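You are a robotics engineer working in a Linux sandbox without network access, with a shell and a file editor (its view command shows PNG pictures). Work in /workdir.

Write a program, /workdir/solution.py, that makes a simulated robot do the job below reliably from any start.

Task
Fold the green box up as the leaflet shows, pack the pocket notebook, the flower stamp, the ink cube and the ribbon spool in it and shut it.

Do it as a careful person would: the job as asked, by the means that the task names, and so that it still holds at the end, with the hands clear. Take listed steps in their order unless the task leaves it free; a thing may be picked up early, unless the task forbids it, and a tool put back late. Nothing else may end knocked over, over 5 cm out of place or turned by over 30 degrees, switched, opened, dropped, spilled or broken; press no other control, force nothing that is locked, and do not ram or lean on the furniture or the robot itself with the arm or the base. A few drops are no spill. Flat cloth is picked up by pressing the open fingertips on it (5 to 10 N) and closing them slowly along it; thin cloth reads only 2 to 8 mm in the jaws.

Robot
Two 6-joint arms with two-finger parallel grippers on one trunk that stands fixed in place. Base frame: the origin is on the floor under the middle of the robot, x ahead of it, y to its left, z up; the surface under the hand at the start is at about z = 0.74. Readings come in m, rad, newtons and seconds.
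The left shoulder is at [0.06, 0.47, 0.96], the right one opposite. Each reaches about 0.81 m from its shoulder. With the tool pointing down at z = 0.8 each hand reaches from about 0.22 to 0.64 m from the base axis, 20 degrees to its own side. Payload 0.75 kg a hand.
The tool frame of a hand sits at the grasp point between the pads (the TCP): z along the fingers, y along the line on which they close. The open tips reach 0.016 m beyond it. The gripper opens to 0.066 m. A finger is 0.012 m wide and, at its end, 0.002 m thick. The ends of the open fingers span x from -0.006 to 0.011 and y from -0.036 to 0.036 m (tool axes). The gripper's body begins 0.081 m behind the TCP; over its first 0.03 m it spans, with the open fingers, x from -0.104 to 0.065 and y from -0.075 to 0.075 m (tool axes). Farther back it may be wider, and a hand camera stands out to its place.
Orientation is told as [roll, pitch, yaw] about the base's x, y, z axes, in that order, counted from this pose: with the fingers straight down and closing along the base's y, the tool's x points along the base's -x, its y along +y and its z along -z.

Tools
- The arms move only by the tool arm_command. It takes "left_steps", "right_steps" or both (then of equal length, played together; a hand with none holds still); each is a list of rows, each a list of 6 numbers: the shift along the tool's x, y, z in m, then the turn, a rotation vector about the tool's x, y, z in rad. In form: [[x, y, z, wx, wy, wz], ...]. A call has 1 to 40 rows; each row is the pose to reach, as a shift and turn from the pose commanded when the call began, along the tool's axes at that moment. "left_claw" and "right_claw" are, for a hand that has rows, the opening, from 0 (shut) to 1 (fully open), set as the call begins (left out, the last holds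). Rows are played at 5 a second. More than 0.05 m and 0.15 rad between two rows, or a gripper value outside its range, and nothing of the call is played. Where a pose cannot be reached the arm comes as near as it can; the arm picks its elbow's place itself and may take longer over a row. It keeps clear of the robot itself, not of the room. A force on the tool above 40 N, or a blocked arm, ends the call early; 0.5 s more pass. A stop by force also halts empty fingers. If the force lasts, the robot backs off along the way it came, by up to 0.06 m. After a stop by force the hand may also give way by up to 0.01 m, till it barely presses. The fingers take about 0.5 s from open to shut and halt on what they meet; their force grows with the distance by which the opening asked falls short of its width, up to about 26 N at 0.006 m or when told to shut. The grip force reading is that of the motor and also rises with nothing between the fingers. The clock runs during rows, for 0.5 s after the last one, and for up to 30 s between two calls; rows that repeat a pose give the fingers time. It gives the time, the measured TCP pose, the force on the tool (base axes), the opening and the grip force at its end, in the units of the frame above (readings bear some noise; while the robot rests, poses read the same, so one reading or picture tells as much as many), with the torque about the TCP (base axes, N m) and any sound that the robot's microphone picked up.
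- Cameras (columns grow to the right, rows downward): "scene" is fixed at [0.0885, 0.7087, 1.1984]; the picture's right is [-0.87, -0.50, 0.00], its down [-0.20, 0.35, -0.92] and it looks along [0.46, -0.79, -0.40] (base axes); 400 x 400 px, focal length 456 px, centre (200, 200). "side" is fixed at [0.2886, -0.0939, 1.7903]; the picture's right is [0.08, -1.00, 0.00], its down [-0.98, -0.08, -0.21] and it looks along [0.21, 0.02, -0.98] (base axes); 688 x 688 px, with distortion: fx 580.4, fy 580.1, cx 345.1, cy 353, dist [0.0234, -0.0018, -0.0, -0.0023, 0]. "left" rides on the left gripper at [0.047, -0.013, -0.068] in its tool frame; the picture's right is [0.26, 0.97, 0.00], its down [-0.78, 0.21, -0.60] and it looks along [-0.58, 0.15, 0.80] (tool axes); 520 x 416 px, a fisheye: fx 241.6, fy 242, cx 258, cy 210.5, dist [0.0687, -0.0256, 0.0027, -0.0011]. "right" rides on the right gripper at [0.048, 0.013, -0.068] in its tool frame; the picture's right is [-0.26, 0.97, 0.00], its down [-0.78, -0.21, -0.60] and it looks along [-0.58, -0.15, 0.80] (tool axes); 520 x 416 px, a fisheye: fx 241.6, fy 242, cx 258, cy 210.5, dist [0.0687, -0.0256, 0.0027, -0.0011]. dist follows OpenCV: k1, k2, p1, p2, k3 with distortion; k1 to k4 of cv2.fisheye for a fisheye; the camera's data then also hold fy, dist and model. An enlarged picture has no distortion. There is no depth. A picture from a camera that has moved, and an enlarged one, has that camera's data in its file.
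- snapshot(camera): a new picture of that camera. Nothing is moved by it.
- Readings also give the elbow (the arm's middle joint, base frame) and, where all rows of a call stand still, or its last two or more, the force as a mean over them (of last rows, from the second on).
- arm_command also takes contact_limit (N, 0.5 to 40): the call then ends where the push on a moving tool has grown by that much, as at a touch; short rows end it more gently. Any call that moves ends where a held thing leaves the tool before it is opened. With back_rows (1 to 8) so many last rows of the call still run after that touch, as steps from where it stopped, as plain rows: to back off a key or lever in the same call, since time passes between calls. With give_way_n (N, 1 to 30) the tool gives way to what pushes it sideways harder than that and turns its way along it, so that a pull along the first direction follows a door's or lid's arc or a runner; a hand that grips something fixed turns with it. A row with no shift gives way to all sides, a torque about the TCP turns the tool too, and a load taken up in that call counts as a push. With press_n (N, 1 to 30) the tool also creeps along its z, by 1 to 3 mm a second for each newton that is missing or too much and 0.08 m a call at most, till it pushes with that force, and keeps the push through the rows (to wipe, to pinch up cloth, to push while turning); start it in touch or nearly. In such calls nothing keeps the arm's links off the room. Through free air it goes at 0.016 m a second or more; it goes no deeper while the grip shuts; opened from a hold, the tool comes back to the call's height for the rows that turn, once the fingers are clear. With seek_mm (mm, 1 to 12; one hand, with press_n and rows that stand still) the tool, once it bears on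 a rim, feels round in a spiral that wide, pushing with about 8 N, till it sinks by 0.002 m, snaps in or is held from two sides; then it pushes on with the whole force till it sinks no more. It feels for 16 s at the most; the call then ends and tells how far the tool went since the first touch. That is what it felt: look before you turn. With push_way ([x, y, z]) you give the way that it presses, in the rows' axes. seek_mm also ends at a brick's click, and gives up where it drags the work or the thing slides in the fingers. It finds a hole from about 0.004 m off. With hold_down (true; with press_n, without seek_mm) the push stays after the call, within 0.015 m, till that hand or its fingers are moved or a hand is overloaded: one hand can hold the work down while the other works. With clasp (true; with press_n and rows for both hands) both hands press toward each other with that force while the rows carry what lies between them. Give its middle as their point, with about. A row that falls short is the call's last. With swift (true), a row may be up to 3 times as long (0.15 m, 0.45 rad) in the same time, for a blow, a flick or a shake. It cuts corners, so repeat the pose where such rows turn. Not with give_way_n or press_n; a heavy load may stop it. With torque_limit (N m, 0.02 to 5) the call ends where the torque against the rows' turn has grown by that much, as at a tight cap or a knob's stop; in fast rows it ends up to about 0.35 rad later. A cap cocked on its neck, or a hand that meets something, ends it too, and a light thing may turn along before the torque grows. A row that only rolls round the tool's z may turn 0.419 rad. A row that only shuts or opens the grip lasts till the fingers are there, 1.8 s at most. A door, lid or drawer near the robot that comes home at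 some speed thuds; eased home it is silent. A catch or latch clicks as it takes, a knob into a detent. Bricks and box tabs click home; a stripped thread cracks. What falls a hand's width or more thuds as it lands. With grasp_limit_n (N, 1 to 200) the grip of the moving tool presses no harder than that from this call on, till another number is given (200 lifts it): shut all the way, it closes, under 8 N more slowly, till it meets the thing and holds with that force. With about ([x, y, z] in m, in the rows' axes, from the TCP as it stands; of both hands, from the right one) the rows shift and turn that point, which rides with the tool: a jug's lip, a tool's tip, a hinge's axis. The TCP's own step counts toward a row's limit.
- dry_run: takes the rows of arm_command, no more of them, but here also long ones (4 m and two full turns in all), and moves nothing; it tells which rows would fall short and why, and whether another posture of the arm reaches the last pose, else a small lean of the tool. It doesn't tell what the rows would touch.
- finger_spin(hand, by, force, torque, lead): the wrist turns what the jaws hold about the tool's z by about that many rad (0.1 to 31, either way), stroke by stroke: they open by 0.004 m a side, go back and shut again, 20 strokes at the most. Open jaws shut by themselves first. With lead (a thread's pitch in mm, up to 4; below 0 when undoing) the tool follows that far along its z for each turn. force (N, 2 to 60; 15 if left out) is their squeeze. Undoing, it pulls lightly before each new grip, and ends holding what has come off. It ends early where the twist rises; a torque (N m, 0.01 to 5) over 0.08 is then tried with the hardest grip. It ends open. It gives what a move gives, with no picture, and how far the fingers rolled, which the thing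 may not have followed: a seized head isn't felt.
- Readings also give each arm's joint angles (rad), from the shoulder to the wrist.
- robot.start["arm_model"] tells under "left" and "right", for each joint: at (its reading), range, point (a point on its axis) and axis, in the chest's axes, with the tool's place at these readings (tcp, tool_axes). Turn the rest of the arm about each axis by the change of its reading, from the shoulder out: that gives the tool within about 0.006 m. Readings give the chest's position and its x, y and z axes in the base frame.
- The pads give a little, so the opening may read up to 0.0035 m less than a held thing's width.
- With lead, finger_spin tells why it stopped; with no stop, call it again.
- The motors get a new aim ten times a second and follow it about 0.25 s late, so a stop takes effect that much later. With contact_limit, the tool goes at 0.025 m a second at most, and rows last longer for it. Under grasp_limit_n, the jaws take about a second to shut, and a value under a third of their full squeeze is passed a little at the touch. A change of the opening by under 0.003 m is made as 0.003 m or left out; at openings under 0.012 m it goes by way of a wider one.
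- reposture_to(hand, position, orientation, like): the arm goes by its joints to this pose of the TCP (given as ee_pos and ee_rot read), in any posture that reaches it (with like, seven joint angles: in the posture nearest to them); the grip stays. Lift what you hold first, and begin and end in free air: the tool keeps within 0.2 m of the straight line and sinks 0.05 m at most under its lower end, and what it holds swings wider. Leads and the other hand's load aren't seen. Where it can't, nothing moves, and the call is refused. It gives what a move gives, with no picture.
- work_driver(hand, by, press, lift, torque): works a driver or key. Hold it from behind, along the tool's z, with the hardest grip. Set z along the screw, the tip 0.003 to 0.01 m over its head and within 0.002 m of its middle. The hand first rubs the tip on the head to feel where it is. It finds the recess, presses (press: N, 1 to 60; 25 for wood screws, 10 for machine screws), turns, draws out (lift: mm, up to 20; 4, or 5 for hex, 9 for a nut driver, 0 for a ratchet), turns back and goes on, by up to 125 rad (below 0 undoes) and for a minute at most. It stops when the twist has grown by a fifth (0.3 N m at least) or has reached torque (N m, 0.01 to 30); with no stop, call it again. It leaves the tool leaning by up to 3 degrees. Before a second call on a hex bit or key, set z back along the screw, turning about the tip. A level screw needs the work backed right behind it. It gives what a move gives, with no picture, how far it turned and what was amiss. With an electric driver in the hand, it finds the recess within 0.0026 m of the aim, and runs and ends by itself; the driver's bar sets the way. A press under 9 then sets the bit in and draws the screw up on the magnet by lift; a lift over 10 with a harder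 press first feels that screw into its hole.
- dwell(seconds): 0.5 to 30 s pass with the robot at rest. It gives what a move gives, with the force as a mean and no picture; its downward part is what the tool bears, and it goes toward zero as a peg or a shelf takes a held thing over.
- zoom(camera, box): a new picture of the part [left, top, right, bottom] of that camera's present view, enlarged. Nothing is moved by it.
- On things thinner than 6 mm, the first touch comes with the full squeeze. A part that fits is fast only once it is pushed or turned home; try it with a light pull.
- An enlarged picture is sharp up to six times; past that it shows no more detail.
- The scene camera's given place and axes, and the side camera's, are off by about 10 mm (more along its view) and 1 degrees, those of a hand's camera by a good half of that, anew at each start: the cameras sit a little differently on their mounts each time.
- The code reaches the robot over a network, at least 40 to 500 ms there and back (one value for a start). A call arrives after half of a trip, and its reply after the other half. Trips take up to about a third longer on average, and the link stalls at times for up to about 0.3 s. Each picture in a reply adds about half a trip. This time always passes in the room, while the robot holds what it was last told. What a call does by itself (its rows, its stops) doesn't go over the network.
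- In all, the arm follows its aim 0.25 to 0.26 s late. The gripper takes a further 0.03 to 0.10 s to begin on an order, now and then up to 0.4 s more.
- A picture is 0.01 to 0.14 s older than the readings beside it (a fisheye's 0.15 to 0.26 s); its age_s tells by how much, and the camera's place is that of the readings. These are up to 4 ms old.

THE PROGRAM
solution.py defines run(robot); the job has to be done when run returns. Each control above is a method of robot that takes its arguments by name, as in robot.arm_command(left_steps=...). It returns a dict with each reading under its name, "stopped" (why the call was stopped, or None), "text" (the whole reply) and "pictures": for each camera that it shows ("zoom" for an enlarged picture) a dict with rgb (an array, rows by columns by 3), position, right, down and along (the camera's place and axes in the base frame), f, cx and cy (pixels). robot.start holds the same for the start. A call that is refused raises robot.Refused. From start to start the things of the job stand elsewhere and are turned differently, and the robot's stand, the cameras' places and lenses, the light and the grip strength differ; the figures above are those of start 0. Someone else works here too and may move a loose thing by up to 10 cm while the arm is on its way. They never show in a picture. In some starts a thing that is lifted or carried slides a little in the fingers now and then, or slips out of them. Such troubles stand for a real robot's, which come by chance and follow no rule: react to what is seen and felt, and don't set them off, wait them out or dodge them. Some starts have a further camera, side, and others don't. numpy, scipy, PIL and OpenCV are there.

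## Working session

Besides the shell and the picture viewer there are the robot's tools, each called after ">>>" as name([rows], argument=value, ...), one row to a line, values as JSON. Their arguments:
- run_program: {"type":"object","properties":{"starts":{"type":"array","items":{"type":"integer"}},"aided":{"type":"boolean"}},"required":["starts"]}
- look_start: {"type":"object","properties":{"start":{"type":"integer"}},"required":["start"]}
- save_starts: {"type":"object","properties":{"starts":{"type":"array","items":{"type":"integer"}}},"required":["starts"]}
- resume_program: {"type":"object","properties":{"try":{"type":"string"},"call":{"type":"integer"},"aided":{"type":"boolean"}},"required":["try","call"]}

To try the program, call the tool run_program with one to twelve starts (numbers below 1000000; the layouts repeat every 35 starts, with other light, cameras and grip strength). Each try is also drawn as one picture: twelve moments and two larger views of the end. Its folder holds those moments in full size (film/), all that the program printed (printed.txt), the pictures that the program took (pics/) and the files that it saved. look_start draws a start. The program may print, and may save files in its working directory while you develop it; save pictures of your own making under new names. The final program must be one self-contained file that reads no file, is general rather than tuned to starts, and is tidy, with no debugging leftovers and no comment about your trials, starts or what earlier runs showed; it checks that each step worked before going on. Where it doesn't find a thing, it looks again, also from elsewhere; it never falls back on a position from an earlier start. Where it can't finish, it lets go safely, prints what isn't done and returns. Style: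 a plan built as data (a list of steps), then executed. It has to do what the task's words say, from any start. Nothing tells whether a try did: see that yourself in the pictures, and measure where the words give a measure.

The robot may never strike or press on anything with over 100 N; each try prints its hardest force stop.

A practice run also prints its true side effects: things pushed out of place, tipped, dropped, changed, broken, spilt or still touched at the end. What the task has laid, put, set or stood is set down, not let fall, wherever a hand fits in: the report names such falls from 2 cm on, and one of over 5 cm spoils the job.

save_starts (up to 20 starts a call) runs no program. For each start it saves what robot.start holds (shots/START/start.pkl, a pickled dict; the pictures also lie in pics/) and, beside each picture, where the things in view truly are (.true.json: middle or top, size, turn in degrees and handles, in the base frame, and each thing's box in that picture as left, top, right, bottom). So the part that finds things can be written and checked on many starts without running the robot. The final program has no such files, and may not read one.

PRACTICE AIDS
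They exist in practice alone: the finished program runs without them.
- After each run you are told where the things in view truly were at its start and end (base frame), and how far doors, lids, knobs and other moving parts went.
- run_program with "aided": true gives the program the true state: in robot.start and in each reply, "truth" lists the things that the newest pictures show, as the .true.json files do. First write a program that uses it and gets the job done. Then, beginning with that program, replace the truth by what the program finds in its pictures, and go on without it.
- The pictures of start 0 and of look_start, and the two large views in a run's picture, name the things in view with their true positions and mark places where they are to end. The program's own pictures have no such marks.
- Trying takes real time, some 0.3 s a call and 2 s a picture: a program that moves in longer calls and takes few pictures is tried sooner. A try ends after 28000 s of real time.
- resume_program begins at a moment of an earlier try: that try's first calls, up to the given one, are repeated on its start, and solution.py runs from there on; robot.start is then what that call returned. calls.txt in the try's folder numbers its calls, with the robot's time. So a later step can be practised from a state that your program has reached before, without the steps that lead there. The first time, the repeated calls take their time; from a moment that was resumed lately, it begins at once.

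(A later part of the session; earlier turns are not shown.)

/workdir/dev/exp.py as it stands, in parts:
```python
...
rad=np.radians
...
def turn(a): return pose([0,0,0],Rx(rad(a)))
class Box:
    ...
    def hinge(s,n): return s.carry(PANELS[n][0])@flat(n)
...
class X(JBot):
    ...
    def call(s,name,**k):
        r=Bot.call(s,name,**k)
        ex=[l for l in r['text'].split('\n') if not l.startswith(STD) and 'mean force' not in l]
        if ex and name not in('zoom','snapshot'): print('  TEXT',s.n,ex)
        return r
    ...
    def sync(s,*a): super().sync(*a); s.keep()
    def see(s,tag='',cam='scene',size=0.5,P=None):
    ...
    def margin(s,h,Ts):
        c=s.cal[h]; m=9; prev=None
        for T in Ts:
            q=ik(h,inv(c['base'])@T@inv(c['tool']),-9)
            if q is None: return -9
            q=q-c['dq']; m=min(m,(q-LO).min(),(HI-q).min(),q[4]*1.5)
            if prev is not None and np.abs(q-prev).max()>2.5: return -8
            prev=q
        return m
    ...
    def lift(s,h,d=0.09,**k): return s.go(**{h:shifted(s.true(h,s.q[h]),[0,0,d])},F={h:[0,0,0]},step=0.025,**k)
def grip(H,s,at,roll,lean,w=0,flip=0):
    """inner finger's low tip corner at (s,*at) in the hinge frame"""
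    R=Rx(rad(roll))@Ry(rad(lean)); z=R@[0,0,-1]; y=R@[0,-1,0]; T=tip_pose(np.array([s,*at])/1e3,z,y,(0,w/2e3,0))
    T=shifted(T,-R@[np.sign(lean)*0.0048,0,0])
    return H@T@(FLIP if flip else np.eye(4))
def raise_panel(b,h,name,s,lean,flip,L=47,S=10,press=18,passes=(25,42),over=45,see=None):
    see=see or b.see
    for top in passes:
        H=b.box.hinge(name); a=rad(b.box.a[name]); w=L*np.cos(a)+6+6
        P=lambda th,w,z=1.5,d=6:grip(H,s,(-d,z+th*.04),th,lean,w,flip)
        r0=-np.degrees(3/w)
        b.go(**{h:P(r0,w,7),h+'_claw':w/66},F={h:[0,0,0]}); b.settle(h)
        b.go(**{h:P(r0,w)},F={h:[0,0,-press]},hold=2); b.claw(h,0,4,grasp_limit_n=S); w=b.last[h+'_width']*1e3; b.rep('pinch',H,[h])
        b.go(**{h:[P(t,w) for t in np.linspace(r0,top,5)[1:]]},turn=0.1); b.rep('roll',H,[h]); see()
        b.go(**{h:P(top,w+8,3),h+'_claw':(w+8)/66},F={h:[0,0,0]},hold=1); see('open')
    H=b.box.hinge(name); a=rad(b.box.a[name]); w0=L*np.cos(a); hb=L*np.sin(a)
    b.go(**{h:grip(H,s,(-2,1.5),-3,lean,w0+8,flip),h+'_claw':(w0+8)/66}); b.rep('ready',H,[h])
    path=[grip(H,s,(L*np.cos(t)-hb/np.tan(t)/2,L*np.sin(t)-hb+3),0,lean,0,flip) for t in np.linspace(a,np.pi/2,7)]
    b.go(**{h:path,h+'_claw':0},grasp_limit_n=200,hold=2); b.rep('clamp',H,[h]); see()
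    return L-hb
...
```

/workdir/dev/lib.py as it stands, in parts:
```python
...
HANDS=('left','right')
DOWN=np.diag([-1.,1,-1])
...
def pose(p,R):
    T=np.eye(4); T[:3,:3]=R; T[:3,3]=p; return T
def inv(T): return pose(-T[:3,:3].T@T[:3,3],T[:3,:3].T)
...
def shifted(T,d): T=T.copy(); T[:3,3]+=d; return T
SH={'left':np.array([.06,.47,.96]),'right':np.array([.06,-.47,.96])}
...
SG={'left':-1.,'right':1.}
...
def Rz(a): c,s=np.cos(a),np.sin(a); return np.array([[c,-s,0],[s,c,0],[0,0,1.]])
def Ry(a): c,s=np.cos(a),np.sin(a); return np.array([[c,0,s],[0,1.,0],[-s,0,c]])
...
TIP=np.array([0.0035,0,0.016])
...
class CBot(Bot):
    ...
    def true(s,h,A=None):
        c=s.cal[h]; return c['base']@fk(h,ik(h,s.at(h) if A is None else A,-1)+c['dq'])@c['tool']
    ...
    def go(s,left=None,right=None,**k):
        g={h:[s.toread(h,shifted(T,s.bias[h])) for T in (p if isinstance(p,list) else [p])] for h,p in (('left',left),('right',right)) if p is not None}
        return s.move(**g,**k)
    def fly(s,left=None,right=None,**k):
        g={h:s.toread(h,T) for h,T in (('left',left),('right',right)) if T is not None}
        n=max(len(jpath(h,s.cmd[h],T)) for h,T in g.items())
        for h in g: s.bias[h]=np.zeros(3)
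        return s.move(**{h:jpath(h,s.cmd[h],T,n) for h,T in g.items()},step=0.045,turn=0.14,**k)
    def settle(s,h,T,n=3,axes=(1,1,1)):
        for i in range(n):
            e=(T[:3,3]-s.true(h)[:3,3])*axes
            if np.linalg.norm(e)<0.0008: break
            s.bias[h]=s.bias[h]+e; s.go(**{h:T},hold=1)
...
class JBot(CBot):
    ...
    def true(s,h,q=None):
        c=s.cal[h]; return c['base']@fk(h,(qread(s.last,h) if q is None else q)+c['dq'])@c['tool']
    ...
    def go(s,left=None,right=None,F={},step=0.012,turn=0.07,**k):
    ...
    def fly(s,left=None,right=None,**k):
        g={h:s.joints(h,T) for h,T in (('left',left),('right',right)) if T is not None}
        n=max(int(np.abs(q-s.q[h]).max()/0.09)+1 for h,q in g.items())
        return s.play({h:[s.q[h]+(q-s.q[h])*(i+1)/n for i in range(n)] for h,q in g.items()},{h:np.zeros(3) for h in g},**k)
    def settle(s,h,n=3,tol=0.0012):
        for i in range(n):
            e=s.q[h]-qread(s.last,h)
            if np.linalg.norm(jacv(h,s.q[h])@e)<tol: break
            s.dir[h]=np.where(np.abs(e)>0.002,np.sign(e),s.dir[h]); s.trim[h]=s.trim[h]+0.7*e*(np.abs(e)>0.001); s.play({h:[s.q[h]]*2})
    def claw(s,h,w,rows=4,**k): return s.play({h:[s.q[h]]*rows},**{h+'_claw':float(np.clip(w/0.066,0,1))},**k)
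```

>>> resume_program(try="017_start0", call=25, aided=true)

```text
start 0: the program ran to its end; ended at 223 s after 51 calls; force stops 0; side effects: kit box left side is still touched; picture: runs/019_start0/film.png
truly, at the start (base frame, m): green box middle [0.487, -0.109, 0.741], turned -1.0 degrees; pocket notebook middle [0.627, 0.297, 0.748], turned -35.0 degrees; green box inside top [0.487, -0.107, 0.743], turned -1.0 degrees; flower stamp middle [0.43, 0.277, 0.75], turned 10.0 degrees; ink cube middle [0.37, -0.438, 0.75], turned -88.0 degrees; ribbon spool middle [0.558, -0.429, 0.749], turned -169.0 degrees; green box left front ear middle [0.376, -0.215, 0.741], turned to -0.0 degrees (shut 90.0, open 0.0); green box left side middle [0.377, -0.108, 0.741], turned to 0.0 degrees (shut 90.0, open 0.0); green box front wall middle [0.486, -0.214, 0.741], turned to -0.0 degrees (shut 90.0, open 0.0); green box wall top middle [0.486, -0.241, 0.741], turned to -0.0 degrees (shut 90.0, open 0.0); green box inner wall middle [0.485, -0.268, 0.741], turned to 0.0 degrees (shut 90.0, open 0.0); green box left lid wing middle [0.39, 0.101, 0.741], turned to 0.0 degrees (shut 90.0, open 0.0); green box left back ear middle [0.379, -0.003, 0.741], turned to 0.0 degrees (shut 90.0, open 0.0); green box back wall middle [0.489, -0.004, 0.741], turned to -0.0 degrees (shut 90.0, open 0.0); green box right front ear middle [0.596, -0.218, 0.741], turned to -0.0 degrees (shut 90.0, open 0.0); green box lid middle [0.49, 0.096, 0.741], turned to 0.0 degrees (shut 90.0, open 0.0)
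truly, at the end (base frame, m): green box middle [0.496, -0.107, 0.742], turned -4.0 degrees; pocket notebook middle [0.627, 0.297, 0.748], turned -35.0 degrees; green box inside top [0.497, -0.105, 0.743], turned -4.0 degrees; flower stamp middle [0.43, 0.277, 0.75], turned 10.0 degrees; ink cube middle [0.37, -0.438, 0.75], turned -88.0 degrees; ribbon spool middle [0.558, -0.429, 0.749], turned -169.0 degrees; green box left side middle [0.412, -0.101, 0.765], turned to 93.9 degrees (shut 90.0, open 0.0); green box left front ear middle [0.404, -0.208, 0.765], turned to -0.2 degrees (shut 90.0, open 0.0); green box front wall middle [0.489, -0.212, 0.742], turned to 0.2 degrees (shut 90.0, open 0.0); green box wall top middle [0.487, -0.239, 0.742], turned to -0.0 degrees (shut 90.0, open 0.0); green box left back ear middle [0.419, 0.003, 0.765], turned to 0.0 degrees (shut 90.0, open 0.0); green box inner wall middle [0.485, -0.265, 0.742], turned to -0.0 degrees (shut 90.0, open 0.0); green box back wall middle [0.504, -0.002, 0.742], turned to 0.1 degrees (shut 90.0, open 0.0); green box right side middle [0.606, -0.115, 0.742], turned to 0.6 degrees (shut 90.0, open 0.0); green box right front ear middle [0.599, -0.222, 0.742], turned to 0.2 degrees (shut 90.0, open 0.0); green box right back ear middle [0.614, -0.01, 0.742], turned to 0.5 degrees (shut 90.0, open 0.0)
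truly, parts that move: green box left front ear turns from 90 (shut) to 0 (open) degrees: -0 at the start, -0.2 to -0 on the way, -0.2 at the end; green box left side turns from 90 (shut) to 0 (open) degrees: 0 at the start, 0 to 130.6 on the way, 93.9 at the end; green box front wall turns from 90 (shut) to 0 (open) degrees: -0 at the start, -0 to 0.4 on the way, 0.2 at the end; green box wall top turns from 90 (shut) to 0 (open) degrees: -0 at the start, -0 to -0 on the way, -0 at the end; green box inner wall turns from 90 (shut) to 0 (open) degrees: 0 at the start, 0 to 0 on the way, -0 at the end; green box left lid wing turns from 90 (shut) to 0 (open) degrees: 0 at the start, 0 to 0 on the way, 0 at the end; green box left back ear turns from 90 (shut) to 0 (open) degrees: 0 at the start, 0 to 0 on the way, 0 at the end; green box back wall turns from 90 (shut) to 0 (open) degrees: -0 at the start, -0.6 to 0.1 on the way, 0.1 at the end
   [28] free after 0 [0.491, -0.103, 0.742] -1.6 tilt 0 {'ls': 67.2}
   [31]  [0.49, -0.104, 0.741] -1.6 tilt 0 {'ls': 129.8}
   [34] free after 0 [0.49, -0.105, 0.742] -2.2 tilt 0 {'ls': 71.6}
   [37]  [0.49, -0.106, 0.741] -2.1 tilt 0 {'ls': 129.6}
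   [40] free after 0 [0.491, -0.107, 0.741] -2.4 tilt 0 {'ls': 73.5}
   [43]  [0.491, -0.106, 0.741] -2.0 tilt 0 {'ls': 129.6}
   [46] free after 0 [0.492, -0.106, 0.742] -2.0 tilt 0 {'ls': 74.7}
   [49]  [0.493, -0.106, 0.741] -2.9 tilt 0 {'ls': 129.5}
   [53] free after 3 [0.494, -0.107, 0.742] -3.4 tilt 0 {'ls': 76.4}
   [56]  [0.494, -0.107, 0.741] -3.3 tilt 0 {'ls': 130.2}
   [60] free after 10 [0.495, -0.107, 0.742] -3.5 tilt 0 {'ls': 77.5}
   [63]  [0.495, -0.106, 0.741] -3.7 tilt 0 {'ls': 129.6}
   [67] free after 30 [0.496, -0.107, 0.742] -4.0 tilt 0 {'ls': 77.5}
   [70]  [0.495, -0.106, 0.741] -3.5 tilt 0 {'ls': 129.8}
   [75] free after 60 [0.496, -0.106, 0.742] -3.4 tilt 0 {'ls': 77.6}
```

```bash
cd /workdir; python3 - <<'E'
s=open('dev/exp.py').read()
s=s.replace("q[4]*1.5)","q[4]*1.5,(q[2]-0.45)*0.7)")
s=s[:s.index('def raise_panel')]
s+='''
import itertools
def choose(b,fn,**opts):
    best=None
    for v in itertools.product(*opts.values()):
        k=dict(zip(opts,v)); m=min(b.margin(k['h'],fn(**k)),0.3)-0.002*abs(k.get('lean',0))-0.002*abs(k.get('tilt',0))
        if best is None or m>best[0]: best=(m,k)
    print('   choose',round(best[0],2),best[1]); return best[1]
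def hover(b,h,T,up=0.1,**k):
    now=b.true(h,b.q[h])
    if now[2,3]<0.74+up: b.go(**{h:shifted(now,[0,0,0.74+up+0.02-now[2,3]])},F={h:[0,0,0]},step=0.025)
    b.fly(**{h:shifted(T,[0,0,0.74+up+0.02-T[2,3]])},**k)
def park(b,h): hover(b,h,pose([0.3,-SG[h]*0.42,0.9],Rz(SG[h]*0.0)@DOWN),0.18)
def side_path(H,L,h,s,lean,flip):
    return [grip(H,s,(-6,60),0,lean,50,flip)]+[grip(H,s,(-6,1.5),t,lean,50,flip) for t in (-3,20,42)]+[grip(H,s,(-15,20),42,lean,0,flip),grip(H,s,(-38,1.5),35,lean,66,flip)]
def raise_panel(b,h,name,s,lean,flip,L=47,S=10,press=18,passes=(25,42),d=6):
    for top in passes:
        H=b.box.hinge(name); a=rad(b.box.a[name]); w=L*np.cos(a)+d+6
        P=lambda th,w,z=1.5:grip(H,s,(-d,z+th*.04),th,lean,w,flip)
        r0=-np.degrees(3/w)
        b.go(**{h:P(r0,w,7),h+'_claw':w/66},F={h:[0,0,0]}); b.settle(h)
        b.go(**{h:P(r0,w)},F={h:[0,0,-press]},hold=2); b.claw(h,0,4,grasp_limit_n=S); w=b.last[h+'_width']*1e3
        b.go(**{h:[P(t,w) for t in np.linspace(r0,top,5)[1:]]},turn=0.1,hold=4); w1=b.last[h+'_width']*1e3
        b.go(**{h:P(top,w+8,3),h+'_claw':(w+8)/66},F={h:[0,0,0]},hold=1); b.see(f'{name} w {w:.1f} {w1:.1f}')
    H=b.box.hinge(name); a=rad(b.box.a[name]); w0=L*np.cos(a); hb=L*np.sin(a)
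    b.go(**{h:grip(H,s,(-2,1.5),-3,lean,w0+8,flip),h+'_claw':(w0+8)/66})
    path=[grip(H,s,(L*np.cos(t)-hb/np.tan(t)/2,L*np.sin(t)-hb+3),0,lean,0,flip) for t in np.linspace(a,np.pi/2,7)]
    b.go(**{h:path,h+'_claw':0},grasp_limit_n=200,hold=2); b.see(f'clamp w {b.last[h+"_width"]}')
    return L-hb
def overfold(b,h,name,s,lean,flip,r,a0,a1,P=3,hold=1):
    H=b.box.hinge(name)
    b.go(**{h:[grip(H,s,(r*np.cos(rad(t)),r*np.sin(rad(t))),t-90,lean,0,flip) for t in np.linspace(a0,a1,6)]},F={h:[0,0,-P]},hold=hold)
def cross(b,h,name,s,lean,flip,goal,d=38,roll=35,L=47,wait=10):
    H=b.box.hinge(name); P=lambda w,z=1.5:grip(H,s,(-d,z+1.5),roll,lean,w,flip)
    b.go(**{h:[P(66,25),P(66,4)],h+'_claw':1},F={h:[0,0,0]}); b.go(**{h:P(66)},F={h:[0,0,-14]},hold=1); b.see('cross ready')
    g=rad(goal); wend=(d*np.sin(g)+3)/np.sin(g-rad(roll))
    for w in np.linspace(66,wend,6)[1:]:
        b.go(**{h:P(w),h+'_claw':w/66},hold=1); b.see(f'cross {w:.1f} {b.last[h+"_width"]}')
    b.call('dwell',seconds=wait)
    for w in np.linspace(wend,66,4)[1:]: b.go(**{h:P(w),h+'_claw':w/66},F={h:[0,0,-6]})
    b.go(**{h:P(66,30)},F={h:[0,0,0]}); b.see('cross done')
'''
open('dev/exp.py','w').write(s)
E
cat > solution.py <<'E'
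import sys
sys.path.insert(0,'/workdir/dev')
from exp import *
def run(robot):
    b=X(robot); b.see()
    for h in HANDS: b.sync(h,pose([0.3,-SG[h]*0.42,0.98],DOWN))
    for n in ('left side','right side'):
        H=b.box.hinge(n); k=choose(b,lambda **k:side_path(H,47,**k),h=['right'],s=(-50,-25,0,25,50),lean=(-25,-15,0,15,25),flip=(0,1)); h=k['h']; a=(k['s'],k['lean'],k['flip'])
        hover(b,h,grip(H,k['s'],(-6,1.5),-3,k['lean'],58,k['flip']))
        r=raise_panel(b,h,n,*a)
        overfold(b,h,n,*a,r,90,130); b.see('over'); b.call('dwell',seconds=10)
        overfold(b,h,n,*a,r,130,90,0)
        if n=='left side':
            b.go(**{h:shifted(b.true(h,b.q[h]),[-0.045,0.02,0.002])})
        b.claw(h,0.05); b.see('free')
        cross(b,h,n,*a,145,d=33)
    park(b,h); b.see(cam=['side','scene'])
E
```

```text
(no output)
```

>>> run_program(starts=[0], aided=true)

```text
start 0: the program ran to its end; ended at 183 s after 97 calls; force stops 0; side effects: none; picture: runs/020_start0/film.png
truly, at the start (base frame, m): green box middle [0.487, -0.109, 0.741], turned -1.0 degrees; pocket notebook middle [0.627, 0.297, 0.748], turned -35.0 degrees; green box inside top [0.487, -0.107, 0.743], turned -1.0 degrees; flower stamp middle [0.43, 0.277, 0.75], turned 10.0 degrees; ink cube middle [0.37, -0.438, 0.75], turned -88.0 degrees; ribbon spool middle [0.558, -0.429, 0.749], turned -169.0 degrees; green box left front ear middle [0.376, -0.215, 0.741], turned to -0.0 degrees (shut 90.0, open 0.0); green box left side middle [0.377, -0.108, 0.741], turned to 0.0 degrees (shut 90.0, open 0.0); green box front wall middle [0.486, -0.214, 0.741], turned to -0.0 degrees (shut 90.0, open 0.0); green box wall top middle [0.486, -0.241, 0.741], turned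 to -0.0 degrees (shut 90.0, open 0.0); green box inner wall middle [0.485, -0.268, 0.741], turned to 0.0 degrees (shut 90.0, open 0.0); green box left lid wing middle [0.39, 0.101, 0.741], turned to 0.0 degrees (shut 90.0, open 0.0); green box left back ear middle [0.379, -0.003, 0.741], turned to 0.0 degrees (shut 90.0, open 0.0); green box back wall middle [0.489, -0.004, 0.741], turned to -0.0 degrees (shut 90.0, open 0.0); green box right front ear middle [0.596, -0.218, 0.741], turned to -0.0 degrees (shut 90.0, open 0.0); green box lid middle [0.49, 0.096, 0.741], turned to 0.0 degrees (shut 90.0, open 0.0)
truly, at the end (base frame, m): green box middle [0.44, -0.087, 0.742], turned -7.0 degrees; pocket notebook middle [0.627, 0.297, 0.748], turned -35.0 degrees; green box inside top [0.44, -0.085, 0.743], turned -7.0 degrees; flower stamp middle [0.43, 0.277, 0.75], turned 10.0 degrees; ink cube middle [0.37, -0.438, 0.75], turned -88.0 degrees; ribbon spool middle [0.558, -0.429, 0.749], turned -169.0 degrees; green box inner wall middle [0.42, -0.244, 0.742], turned to 0.0 degrees (shut 90.0, open 0.0); green box left front ear middle [0.334, -0.182, 0.764], turned to -0.3 degrees (shut 90.0, open 0.0); green box wall top middle [0.423, -0.218, 0.742], turned to -0.0 degrees (shut 90.0, open 0.0); green box front wall middle [0.426, -0.191, 0.742], turned to 0.7 degrees (shut 90.0, open 0.0); green box right front ear middle [0.517, -0.205, 0.764], turned to -0.4 degrees (shut 90.0, open 0.0); green box lid flap middle [0.478, 0.211, 0.741], turned to -0.0 degrees (shut 90.0, open 0.0); green box left lid wing middle [0.367, 0.132, 0.742], turned to 0.4 degrees (shut 90.0, open 0.0); green box left side middle [0.348, -0.075, 0.764], turned to 75.7 degrees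 (shut 90.0, open 0.0); green box lid middle [0.466, 0.117, 0.741], turned to 0.0 degrees (shut 90.0, open 0.0); green box right side middle [0.531, -0.098, 0.765], turned to 76.9 degrees (shut 90.0, open 0.0)
truly, parts that move: green box left front ear turns from 90 (shut) to 0 (open) degrees: -0 at the start, -0.3 to 0.1 on the way, -0.3 at the end; green box left side turns from 90 (shut) to 0 (open) degrees: 0 at the start, 0 to 129.6 on the way, 75.7 at the end; green box front wall turns from 90 (shut) to 0 (open) degrees: -0 at the start, -0 to 0.9 on the way, 0.7 at the end; green box wall top turns from 90 (shut) to 0 (open) degrees: -0 at the start, -0.1 to -0 on the way, -0 at the end; green box inner wall turns from 90 (shut) to 0 (open) degrees: 0 at the start, 0 to 0 on the way, 0 at the end; green box left lid wing turns from 90 (shut) to 0 (open) degrees: 0 at the start, 0 to 0.4 on the way, 0.4 at the end; green box left back ear turns from 90 (shut) to 0 (open) degrees: 0 at the start, 0 to 0 on the way, 0 at the end; green box back wall turns from 90 (shut) to 0 (open) degrees: -0 at the start, -0.5 to 0.8 on the way, -0 at the end
   [1]  [0.487, -0.109, 0.741] -0.7 tilt 0 {}
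   choose 0.17 {'h': 'right', 's': -50, 'lean': -25, 'flip': 0}
   [11] left side w 55.6 12.0 [0.483, -0.108, 0.741] -1.6 tilt 0 {}
   [20] left side w 52.8 43.6 [0.485, -0.106, 0.742] -1.6 tilt 0 {'ls': 19.1}
   [23] clamp w 0.002 [0.486, -0.104, 0.744] -1.5 tilt 1 {'ls': 86.4}
   [25] over [0.488, -0.104, 0.741] -1.6 tilt 0 {'ls': 128.9}
   [30] free [0.445, -0.084, 0.742] -2.2 tilt 0 {'ls': 76.6}
   [33] cross ready [0.445, -0.084, 0.741] -2.2 tilt 0 {'ls': 76.6}
   [35] cross 57.5 0.0556 [0.445, -0.085, 0.741] -2.3 tilt 0 {'ls': 85.0}
   [37] cross 48.9 0.0464 [0.444, -0.085, 0.741] -2.2 tilt 0 {'ls': 95.6}
   [39] cross 40.4 0.0384 [0.444, -0.085, 0.741] -2.2 tilt 0 {'ls': 104.9}
   [41] cross 31.9 0.0292 [0.444, -0.085, 0.741] -2.3 tilt 0 {'ls': 115.3}
   [43] cross 23.3 0.0218 [0.444, -0.085, 0.741] -2.2 tilt 0 {'ls': 127.1}
   [49] cross done [0.451, -0.083, 0.741] -1.8 tilt 0 {'ls': 76.6}
   choose 0.08 {'h': 'right', 's': 50, 'lean': 15, 'flip': 0}
   [58] right side w 52.6 23.8 [0.447, -0.084, 0.742] -3.9 tilt 0 {'rs': 8.6, 'ls': 76.2}
   [65] right side w 50.0 42.8 [0.444, -0.085, 0.741] -5.9 tilt 0 {'rs': 22.4, 'ls': 76.1}
   [68] clamp w 0.002 [0.445, -0.084, 0.745] -6.6 tilt 2 {'rs': 86.7, 'ls': 75.8}
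   [70] over [0.445, -0.085, 0.742] -7.1 tilt 0 {'rs': 128.9, 'ls': 75.8}
   [74] free [0.444, -0.086, 0.741] -6.9 tilt 0 {'rs': 77.0, 'ls': 75.8}
   [77] cross ready [0.444, -0.086, 0.741] -6.9 tilt 0 {'rs': 76.9, 'ls': 75.8}
   [79] cross 57.5 0.0562 [0.444, -0.086, 0.741] -6.8 tilt 0 {'rs': 82.5, 'ls': 75.8}
   [81] cross 48.9 0.0478 [0.445, -0.086, 0.741] -6.6 tilt 0 {'rs': 93.4, 'ls': 75.8}
   [83] cross 40.4 0.039 [0.445, -0.086, 0.741] -6.9 tilt 0 {'rs': 104.4, 'ls': 75.8}
   [85] cross 31.9 0.0304 [0.445, -0.086, 0.741] -6.8 tilt 0 {'rs': 114.3, 'ls': 75.8}
   [87] cross 23.3 0.0226 [0.445, -0.087, 0.741] -6.8 tilt 0 {'rs': 125.8, 'ls': 75.8}
   [93] cross done [0.44, -0.087, 0.742] -7.3 tilt 0 {'rs': 76.9, 'ls': 75.7}
   [97]  [0.44, -0.087, 0.742] -7.4 tilt 0 {'ls': 75.7, 'rs': 76.9}
```

```bash
cd /workdir; cat > solution.py <<'E'
import sys
sys.path.insert(0,'/workdir/dev')
from exp import *
def run(robot):
    b=X(robot); b.see(); h='right'; n='left side'
    b.sync(h,grip(b.box.hinge(n),-50,(-6,60),-3,0,58,0))
    for lean in (0,-25):
      for r0 in (-7,-5,-4,-3,-2,0):
        H=b.box.hinge(n); w=59; P=lambda th,w,z=1.5:grip(H,-50,(-6,z),th,lean,w,0)
        def tips():
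            T=inv(H)@b.true(h); ww=b.last[h+'_width']/2
            return [round(min((T@[x,s*ww,0.016,1])[2] for x in (-0.00125,0.0083))*1e3+1.5,1) for s in (1,-1)],np.round(H[:3,0]@b.last[h+'_wrist_torque'],2),b.last[h+'_force'][2]
        dz=max(0,-r0-3)
        b.go(right=P(r0,w,8+dz),right_claw=w/66,F={h:[0,0,0]}); b.settle(h); t0=tips()
        b.go(right=P(r0,w,1.5+dz),F={h:[0,0,-18]},hold=2); t1=tips()
        b.claw(h,0,4,grasp_limit_n=10); t2=tips(); w=b.last['right_width']*1e3
        b.go(right=[P(t,w) for t in (3,9)],hold=1); t3=tips(); w1=b.last['right_width']*1e3
        print(lean,r0,'A,B z',t0,t1,t2,t3,round(w,1),round(w1,1)); b.see()
        b.go(right=P(-1,w)); b.go(right=P(-1,59,2),right_claw=59/66,F={h:[0,0,0]}); b.go(right=P(-1,59,10)); b.see()
E
```

```text
(no output)
```

>>> run_program(starts=[0], aided=true)

```text
start 0: the program ran to its end; ended at 178 s after 126 calls; force stops 1, the hardest at 46 N; side effects: none; picture: runs/021_start0/film.png
truly, at the start (base frame, m): green box middle [0.487, -0.109, 0.741], turned -1.0 degrees; pocket notebook middle [0.627, 0.297, 0.748], turned -35.0 degrees; green box inside top [0.487, -0.107, 0.743], turned -1.0 degrees; flower stamp middle [0.43, 0.277, 0.75], turned 10.0 degrees; ink cube middle [0.37, -0.438, 0.75], turned -88.0 degrees; ribbon spool middle [0.558, -0.429, 0.749], turned -169.0 degrees; green box left front ear middle [0.376, -0.215, 0.741], turned to -0.0 degrees (shut 90.0, open 0.0); green box left side middle [0.377, -0.108, 0.741], turned to 0.0 degrees (shut 90.0, open 0.0); green box front wall middle [0.486, -0.214, 0.741], turned to -0.0 degrees (shut 90.0, open 0.0); green box wall top middle [0.486, -0.241, 0.741], turned to -0.0 degrees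 (shut 90.0, open 0.0); green box inner wall middle [0.485, -0.268, 0.741], turned to 0.0 degrees (shut 90.0, open 0.0); green box left lid wing middle [0.39, 0.101, 0.741], turned to 0.0 degrees (shut 90.0, open 0.0); green box left back ear middle [0.379, -0.003, 0.741], turned to 0.0 degrees (shut 90.0, open 0.0); green box back wall middle [0.489, -0.004, 0.741], turned to -0.0 degrees (shut 90.0, open 0.0); green box right front ear middle [0.596, -0.218, 0.741], turned to -0.0 degrees (shut 90.0, open 0.0); green box lid middle [0.49, 0.096, 0.741], turned to 0.0 degrees (shut 90.0, open 0.0)
truly, at the end (base frame, m): green box middle [0.455, -0.107, 0.741], turned -8.0 degrees; pocket notebook middle [0.627, 0.297, 0.748], turned -35.0 degrees; green box inside top [0.456, -0.106, 0.743], turned -8.0 degrees; flower stamp middle [0.43, 0.277, 0.75], turned 10.0 degrees; ink cube middle [0.37, -0.438, 0.75], turned -88.0 degrees; ribbon spool middle [0.558, -0.429, 0.749], turned -169.0 degrees; green box left front ear middle [0.332, -0.198, 0.745], turned to 0.6 degrees (shut 90.0, open 0.0); green box left side middle [0.347, -0.092, 0.745], turned to 8.2 degrees (shut 90.0, open 0.0); green box front wall middle [0.441, -0.212, 0.742], turned to 0.0 degrees (shut 90.0, open 0.0); green box wall top middle [0.437, -0.238, 0.742], turned to 0.0 degrees (shut 90.0, open 0.0); green box inner wall middle [0.433, -0.264, 0.742], turned to -0.0 degrees (shut 90.0, open 0.0); green box left back ear middle [0.362, 0.012, 0.745], turned to 0.2 degrees (shut 90.0, open 0.0); green box back wall middle [0.47, -0.003, 0.741], turned to 0.0 degrees (shut 90.0, open 0.0); green box right front ear middle [0.549, -0.229, 0.742], turned to 0.0 degrees (shut 90.0, open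 0.0); green box right side middle [0.565, -0.123, 0.742], turned to 0.0 degrees (shut 90.0, open 0.0); green box left lid wing middle [0.386, 0.113, 0.742], turned to 0.2 degrees (shut 90.0, open 0.0)
truly, parts that move: green box left front ear turns from 90 (shut) to 0 (open) degrees: -0 at the start, -0 to 0.7 on the way, 0.6 at the end; green box left side turns from 90 (shut) to 0 (open) degrees: 0 at the start, -0.2 to 21.8 on the way, 8.2 at the end; green box front wall turns from 90 (shut) to 0 (open) degrees: -0 at the start, -0 to 0.1 on the way, 0 at the end; green box wall top turns from 90 (shut) to 0 (open) degrees: -0 at the start, -0 to -0 on the way, 0 at the end; green box inner wall turns from 90 (shut) to 0 (open) degrees: 0 at the start, 0 to 0 on the way, -0 at the end; green box left lid wing turns from 90 (shut) to 0 (open) degrees: 0 at the start, 0 to 0.2 on the way, 0.2 at the end; green box left back ear turns from 90 (shut) to 0 (open) degrees: 0 at the start, 0 to 0.3 on the way, 0.2 at the end; green box back wall turns from 90 (shut) to 0 (open) degrees: -0 at the start, -0 to 0.2 on the way, 0 at the end
4), 26.3) ([np.float64(2.3), np.float64(10.5)], np.float64(-0.9), 26.0) 50.4 49.6
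   [61]  [0.439, -0.118, 0.741] -9.4 tilt 0 {'ls': 10.7}
   [65]  [0.44, -0.118, 0.741] -9.3 tilt 0 {}
-25 -7 A,B z ([np.float64(13.1), np.float64(6.0)], np.float64(-0.17), -8.3) ([np.float64(3.2), np.float64(-3.7)], np.float64(-0.59), 20.0) ([np.float64(2.3), np.float64(-3.9)], np.float64(-0.4), 15.9) ([np.float64(3.2), np.float64(10.9)], np.float64(-0.91), 30.0) 48.4 47.8
   [71]  [0.441, -0.118, 0.741] -9.8 tilt 0 {'ls': 18.0}
   [75]  [0.444, -0.116, 0.741] -9.5 tilt 0 {'ls': 5.1}
-25 -5 A,B z ([np.float64(11.9), np.float64(6.7)], np.float64(-0.01), 3.7) ([np.float64(1.8), np.float64(-3.1)], np.float64(-0.59), 24.2) ([np.float64(3.3), np.float64(-1.6)], np.float64(-0.53), 18.1) ([np.float64(3.5), np.float64(11.2)], np.float64(-0.87), 23.9) 51.0 50.2
   [81]  [0.445, -0.115, 0.741] -9.6 tilt 0 {'ls': 21.2}
   [85]  [0.447, -0.114, 0.741] -9.2 tilt 0 {'ls': 6.9}
-25 -4 A,B z ([np.float64(10.4), np.float64(6.4)], np.float64(0.14), 2.8) ([np.float64(2.8), np.float64(-1.4)], np.float64(-0.65), 26.0) ([np.float64(2.2), np.float64(-2.0)], np.float64(-0.7), 21.3) ([np.float64(3.2), np.float64(10.5)], np.float64(-0.91), 25.6) 49.2 48.6
   [93]  [0.447, -0.114, 0.741] -9.1 tilt 0 {'ls': 21.8}
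   [97]  [0.45, -0.112, 0.741] -8.8 tilt 0 {'ls': 7.6}
-25 -3 A,B z ([np.float64(9.7), np.float64(6.7)], np.float64(0.13), 2.4) ([np.float64(2.0), np.float64(-1.1)], np.float64(-0.9), 27.4) ([np.float64(2.9), np.float64(-0.5)], np.float64(-0.7), 26.2) ([np.float64(2.7), np.float64(10.2)], np.float64(-0.97), 27.7) 50.8 50.0
   [102]  [0.449, -0.112, 0.741] -8.8 tilt 0 {'ls': 21.6}
   [106]  [0.452, -0.11, 0.741] -8.4 tilt 0 {'ls': 8.2}
-25 -2 A,B z ([np.float64(9.3), np.float64(7.3)], np.float64(-0.06), -5.5) ([np.float64(2.3), np.float64(-0.1)], np.float64(-0.59), 24.3) ([np.float64(2.5), np.float64(-0.2)], np.float64(-0.71), 23.9) ([np.float64(3.2), np.float64(10.3)], np.float64(-0.94), 22.2) 53.4 51.2
   [112]  [0.451, -0.11, 0.741] -8.7 tilt 0 {'ls': 20.4}
   [116]  [0.453, -0.109, 0.741] -8.4 tilt 0 {'ls': 8.4}
-25 0 A,B z ([np.float64(9.2), np.float64(9.3)], np.float64(-0.19), 2.4) ([np.float64(2.7), np.float64(2.3)], np.float64(-0.66), 27.9) ([np.float64(2.5), np.float64(1.5)], np.float64(-0.79), 26.0) ([np.float64(2.8), np.float64(10.0)], np.float64(-0.86), 27.2) 49.2 48.8
   [122]  [0.453, -0.109, 0.741] -8.4 tilt 0 {'ls': 18.9}
   [126]  [0.455, -0.107, 0.741] -8.1 tilt 0 {'ls': 8.2}
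```

```bash
cd /workdir; sed 's/np.float64//g' runs/021_start0/printed.txt | cut -c1-220 | head -22
```

```text
   [1]  [0.487, -0.109, 0.741] -0.7 tilt 0 {}
  TEXT 5 ['stopped in row 1 (right hand): the force on the tool passed its limit at 46 N (the readings are from after the stop); the commanded pose is now the measured one']
STOPPED stopped in row 1 (right hand): the force on the tool passed its limit at 46 N (the readings are from after the stop); the commanded pose is now the measured one
0 -7 A,B z ([(13.6), (6.7)], (0.18), 3.6) ([(5.8), (-0.8)], (1.15), 32.1) ([(4.5), (0.3)], (0.01), 4.6) ([(9.7), (15.6)], (-0.23), 2.1) 42.4 42.0
   [7]  [0.487, -0.109, 0.741] -0.6 tilt 0 {}
   [11]  [0.487, -0.109, 0.741] -0.6 tilt 0 {}
0 -5 A,B z ([(11.6), (6.2)], (0.2), 2.5) ([(4.2), (-0.6)], (1.03), 30.6) ([(2.2), (-0.5)], (0.47), 35.6) ([(2.6), (4.1)], (-0.3), 18.1) 40.6 9.8
   [19]  [0.489, -0.108, 0.742] -1.6 tilt 0 {}
   [23]  [0.463, -0.116, 0.741] -5.1 tilt 0 {}
0 -4 A,B z ([(10.4), (6.3)], (-0.16), -5.0) ([(3.0), (-0.5)], (0.85), 28.0) ([(2.1), (-0.6)], (0.14), 31.2) ([(2.5), (2.5)], (0.07), 13.7) 50.0 0.0
   [30]  [0.452, -0.117, 0.742] -6.3 tilt 0 {}
   [34]  [0.433, -0.12, 0.742] -9.6 tilt 0 {}
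0 -3 A,B z ([(9.1), (5.9)], (0.11), -4.6) ([(2.1), (-0.9)], (-0.62), 26.5) ([(2.4), (-0.6)], (-0.78), 25.2) ([(2.5), (10.6)], (-0.93), 26.3) 50.8 50.2
   [39]  [0.433, -0.12, 0.741] -9.6 tilt 0 {'ls': 14.5}
   [43]  [0.436, -0.119, 0.741] -9.4 tilt 0 {'ls': 1.1}
0 -2 A,B z ([(8.4), (6.5)], (-0.05), -5.3) ([(2.8), (0.8)], (-0.85), 24.8) ([(2.0), (0.0)], (-0.57), 25.1) ([(3.1), (11.1)], (-0.88), 23.1) 51.2 50.8
   [51]  [0.436, -0.119, 0.741] -9.4 tilt 0 {'ls': 13.5}
   [55]  [0.438, -0.118, 0.742] -9.6 tilt 0 {'ls': 1.2}
0 0 A,B z ([(10.0), (10.1)], (0.1), 2.9) ([(1.8), (2.2)], (-0.79), 30.1) ([(2.5), (2.5)], (-0.74), 26.3) ([(2.3), (10.5)], (-0.9), 26.0) 50.4 49.6
   [61]  [0.439, -0.118, 0.741] -9.4 tilt 0 {'ls': 10.7}
   [65]  [0.44, -0.118, 0.741] -9.3 tilt 0 {}
-25 -7 A,B z ([(13.1), (6.0)], (-0.17), -8.3) ([(3.2), (-3.7)], (-0.59), 20.0) ([(2.3), (-3.9)], (-0.4), 15.9) ([(3.2), (10.9)], (-0.91), 30.0) 48.4 47.8
```

```bash
cd /workdir; cat >> dev/exp.py <<'E'
SIZE={'ear':(21,56),'side':(78,47),'front wall':(88,47),'inner wall':(81,45),'back wall':(86,47),'lid':(82,153),'wing':(60,39),'flap':(70,39)}
def size(n): return SIZE.get(n) or SIZE[n.split()[-1]]
def lean_R(h,p,lean,spin=0,az=0):
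    d=np.array(p[:2])-SH[h][:2]; return Rz(np.arctan2(d[1],d[0])+rad(az))@Ry(-rad(lean))@DOWN@Rz(rad(spin))
def fingers(w=0,which=(-1,1)):
    L=np.arange(0,0.06,0.001); P=[]
    for s in which:
        for y in (w/2+0.095*L,w/2+0.0027+0.398*L):
            for f in np.linspace(0,1,4): P.append(np.stack([(1-f)*(-0.00125-0.35*L)+f*(0.0083+0.215*L),s*y,0.016-L],1))
    return np.concatenate(P)
def push_pose(H,n,a,s,r,R,w=0,which=(-1,1),gap=0):
    Pn=H@turn(a); off=TIP+[0,np.mean(which)*w/2,0]; T=pose((Pn@[s/1e3,r/1e3,0,1])[:3]-R@off,R)
    M=inv(Pn)@T; P=fingers(w,which)@M[:3,:3].T+M[:3,3]; hw,L=size(n)
    ok=(np.abs(P[:,0])<hw/1e3)&(P[:,1]<L/1e3)&(P[:,1]>0)
    return shifted(T,-Pn[:3,2]*(P[ok,2].max()+0.0015+gap/1e3))
def tipat(p,R): return pose(np.array(p)-R@TIP,R)
def hold(b,h,xy,force=14,leans=(25,30,35)):
    p=(b.box.B@[xy[0]/1e3,xy[1]/1e3,0.0015,1])[:3]
    fn=lambda h,lean:[tipat(p+[0,0,0.0048*np.sin(rad(lean))+z],lean_R(h,p,lean)) for z in (0.08,0.004,0)]
    k=choose(b,fn,h=[h],lean=leans); T=fn(**k)
    hover(b,h,T[0],**{h+'_claw':0}); b.go(**{h:T[1]},step=0.02); b.go(**{h:T[2]},F={h:[0,0,-force]},hold=1)
def ear(b,h,n,goal=140,wait=10):
    H=b.box.hinge(n); up=np.sign(H[2,0]); s=up*8
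    def fn(h,lean,spin):
        R=lean_R(h,H[:3,3],lean,spin); return [push_pose(H,n,0,s,36,R,gap=12)]+[push_pose(H,n,a,s,36,R) for a in np.linspace(0,goal,15)]
    k=choose(b,fn,h=[h],lean=(10,15,20,25,30),spin=(0,)); T=fn(**k)
    hover(b,h,T[0],0.08,**{h+'_claw':0}); b.go(**{h:T[0]},step=0.02); b.go(**{h:T[1:]}); b.see(n,cam='side'); b.call('dwell',seconds=wait)
    b.go(**{h:T[-2:6:-1]}); b.lift(h,0.06); b.see('free',cam='side')
E
cat > solution.py <<'E'
import sys
sys.path.insert(0,'/workdir/dev')
from exp import *
def run(robot):
    b=X(robot,(20,97))
    hold(b,'left',(0,55))
    for n in ('left front ear','right front ear'): ear(b,'right',n)
    b.lift('left'); hold(b,'right',(0,-40))
    for n in ('left back ear','right back ear'): ear(b,'left',n)
    b.lift('right'); park(b,'left'); park(b,'right'); b.see(cam=['side','scene'])
E
```

```text
(no output)
```

>>> resume_program(try="020_start0", call=97, aided=true)

```text
start 0: the program crashed; ended at 261 s after 32 calls; force stops 0; side effects: kit box is still touched; picture: runs/022_start0/film.png
truly, at the start (base frame, m): green box middle [0.487, -0.109, 0.741], turned -1.0 degrees; pocket notebook middle [0.627, 0.297, 0.748], turned -35.0 degrees; green box inside top [0.487, -0.107, 0.743], turned -1.0 degrees; flower stamp middle [0.43, 0.277, 0.75], turned 10.0 degrees; ink cube middle [0.37, -0.438, 0.75], turned -88.0 degrees; ribbon spool middle [0.558, -0.429, 0.749], turned -169.0 degrees; green box left front ear middle [0.376, -0.215, 0.741], turned to -0.0 degrees (shut 90.0, open 0.0); green box left side middle [0.377, -0.108, 0.741], turned to 0.0 degrees (shut 90.0, open 0.0); green box front wall middle [0.486, -0.214, 0.741], turned to -0.0 degrees (shut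 90.0, open 0.0); green box wall top middle [0.486, -0.241, 0.741], turned to -0.0 degrees (shut 90.0, open 0.0); green box inner wall middle [0.485, -0.268, 0.741], turned to 0.0 degrees (shut 90.0, open 0.0); green box left lid wing middle [0.39, 0.101, 0.741], turned to 0.0 degrees (shut 90.0, open 0.0); green box left back ear middle [0.379, -0.003, 0.741], turned to 0.0 degrees (shut 90.0, open 0.0); green box back wall middle [0.489, -0.004, 0.741], turned to -0.0 degrees (shut 90.0, open 0.0); green box right front ear middle [0.596, -0.218, 0.741], turned to -0.0 degrees (shut 90.0, open 0.0); green box lid middle [0.49, 0.096, 0.741], turned to 0.0 degrees (shut 90.0, open 0.0)
truly, at the end (base frame, m): green box middle [0.437, -0.082, 0.741], turned -7.0 degrees; pocket notebook middle [0.627, 0.297, 0.748], turned -35.0 degrees; green box inside top [0.437, -0.081, 0.743], turned -7.0 degrees; flower stamp middle [0.43, 0.277, 0.75], turned 10.0 degrees; ink cube middle [0.37, -0.438, 0.75], turned -88.0 degrees; ribbon spool middle [0.558, -0.429, 0.749], turned -169.0 degrees; green box front wall middle [0.424, -0.187, 0.742], turned to 0.3 degrees (shut 90.0, open 0.0); green box left front ear middle [0.364, -0.156, 0.771], turned to 81.8 degrees (shut 90.0, open 0.0); green box right front ear middle [0.494, -0.173, 0.774], turned to 82.0 degrees (shut 90.0, open 0.0); green box right back ear middle [0.545, 0.01, 0.763], turned to 0.2 degrees (shut 90.0, open 0.0); green box wall top middle [0.42, -0.213, 0.742], turned to -0.0 degrees (shut 90.0, open 0.0); green box right side middle [0.532, -0.094, 0.764], turned to 68.5 degrees (shut 90.0, open 0.0); green box left side middle [0.346, -0.071, 0.765], turned to 76.8 degrees (shut 90.0, open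 0.0); green box inner wall middle [0.417, -0.24, 0.742], turned to 0.0 degrees (shut 90.0, open 0.0); green box right lid wing middle [0.563, 0.112, 0.742], turned to 0.3 degrees (shut 90.0, open 0.0); green box left back ear middle [0.382, 0.007, 0.77], turned to 83.2 degrees (shut 90.0, open 0.0)
truly, parts that move: green box left front ear turns from 90 (shut) to 0 (open) degrees: -0 at the start, -0.3 to 141.9 on the way, 81.8 at the end; green box left side turns from 90 (shut) to 0 (open) degrees: 0 at the start, 0 to 129.6 on the way, 76.8 at the end; green box front wall turns from 90 (shut) to 0 (open) degrees: -0 at the start, -0 to 0.9 on the way, 0.3 at the end; green box wall top turns from 90 (shut) to 0 (open) degrees: -0 at the start, -0.1 to -0 on the way, -0 at the end; green box inner wall turns from 90 (shut) to 0 (open) degrees: 0 at the start, 0 to 0 on the way, 0 at the end; green box left lid wing turns from 90 (shut) to 0 (open) degrees: 0 at the start, 0 to 0.4 on the way, 0.4 at the end; green box left back ear turns from 90 (shut) to 0 (open) degrees: 0 at the start, 0 to 140.4 on the way, 83.2 at the end; green box back wall turns from 90 (shut) to 0 (open) degrees: -0 at the start, -0.5 to 0.8 on the way, 0 at the end
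   choose 0.24 {'h': 'left', 'lean': 25}
   choose 0.28 {'h': 'right', 'lean': 10, 'spin': 0}
   [104] left front ear [0.44, -0.087, 0.741] -7.2 tilt 0 {'lfe': 141.4, 'ls': 88.5, 'rs': 76.9}
   [108] free [0.44, -0.087, 0.741] -7.2 tilt 0 {'lfe': 81.9, 'ls': 75.5, 'rs': 76.9}
   choose 0.28 {'h': 'right', 'lean': 10, 'spin': 0}
   [112] right front ear [0.44, -0.087, 0.741] -7.2 tilt 0 {'rfe': 137.2, 'rs': 68.6, 'ls': 75.5, 'lfe': 81.9}
   [116] free [0.44, -0.087, 0.741] -7.3 tilt 0 {'rfe': 82.2, 'ls': 75.5, 'rs': 68.5}
   choose 0.25 {'h': 'right', 'lean': 25}
   choose 0.28 {'h': 'left', 'lean': 10, 'spin': 0}
   [124] left back ear [0.437, -0.082, 0.741] -7.2 tilt 0 {'lbe': 138.9, 'ls': 89.3, 'lfe': 81.8, 'rfe': 82.0, 'rs': 68.5}
   [128] free [0.437, -0.082, 0.741] -7.3 tilt 0 {'lfe': 81.8, 'rfe': 82.0, 'lbe': 83.2, 'rs': 68.5, 'ls': 76.8}
   choose -0.07 {'h': 'left', 'lean': 30, 'spin': 0}
Traceback (most recent call last):
  File "solution.py", line 9, in run
    for n in ('left back ear','right back ear'): ear(b,'left',n)
                                                 ~~~^^^^^^^^^^^^
  File "/workdir/dev/exp.py", line 138, in ear
    hover(b,h,T[0],0.08,**{h+'_claw':0}); b.go(**{h:T[0]},step=0.02); b.go(**{h:T[1:]}); b.see(n,cam='side'); b.call('dwell',seconds=wait)
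                                          ~~~~^^^^^^^^^^^^^^^^^^^^^^
  File "/workdir/dev/lib.py", line 171, in go
    for h in goals: Q[h]+=[s.joints(h,blend(prev[h],nx[h],(j+1)/n)) for j in range(n)]
                           ~~~~~~~~^^^^^^^^^^^^^^^^^^^^^^^^^^^^^^^^
  File "/workdir/dev/lib.py", line 151, in joints
    assert (q>LO).all() and (q<HI).all(),('limits',h,q)
           ^^^^^^^^^^^^^^^^^^^^^^^^^^^^^
AssertionError: ('limits', 'left', array([ 0.6685,  1.231 ,  0.552 ,  0.1416,  0.7836, -0.0933]))
```

```bash
cd /workdir; sed -i 's/lean=(10,15,20,25,30),spin=(0,))/lean=(10,15,20,25,30,36,42),spin=(0,))/' dev/exp.py
cat > solution.py <<'E'
import sys
sys.path.insert(0,'/workdir/dev')
from exp import *
def run(robot):
    b=X(robot,(22,128))
    ear(b,'left','right back ear')
    b.lift('right'); park(b,'left'); park(b,'right'); b.see(cam=['side','scene'])
    n='inner wall'; H=b.box.hinge(n); h='right'
    path=lambda h,s,lean,flip:[grip(H,s,(-4,60),0,lean,50,flip)]+[grip(H,s,(-4,1.5),t,lean,50,flip) for t in (-3,20,36)]
    k=choose(b,path,h=['right'],s=(-10,0,10),lean=(-25,-15,0,15,25),flip=(0,1)); a=(k['s'],k['lean'],k['flip'])
    hover(b,h,grip(H,k['s'],(-4,1.5),-2,k['lean'],58,k['flip']))
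    r=raise_panel(b,h,n,*a,L=44.8,passes=(25,36),d=4)
E
sed -i 's/r0=-np.degrees(3\/w)/r0=-2 if a<0.08 else 0/; s/S=10,press=18/S=10,press=15/' dev/exp.py
```

```text
(no output)
```

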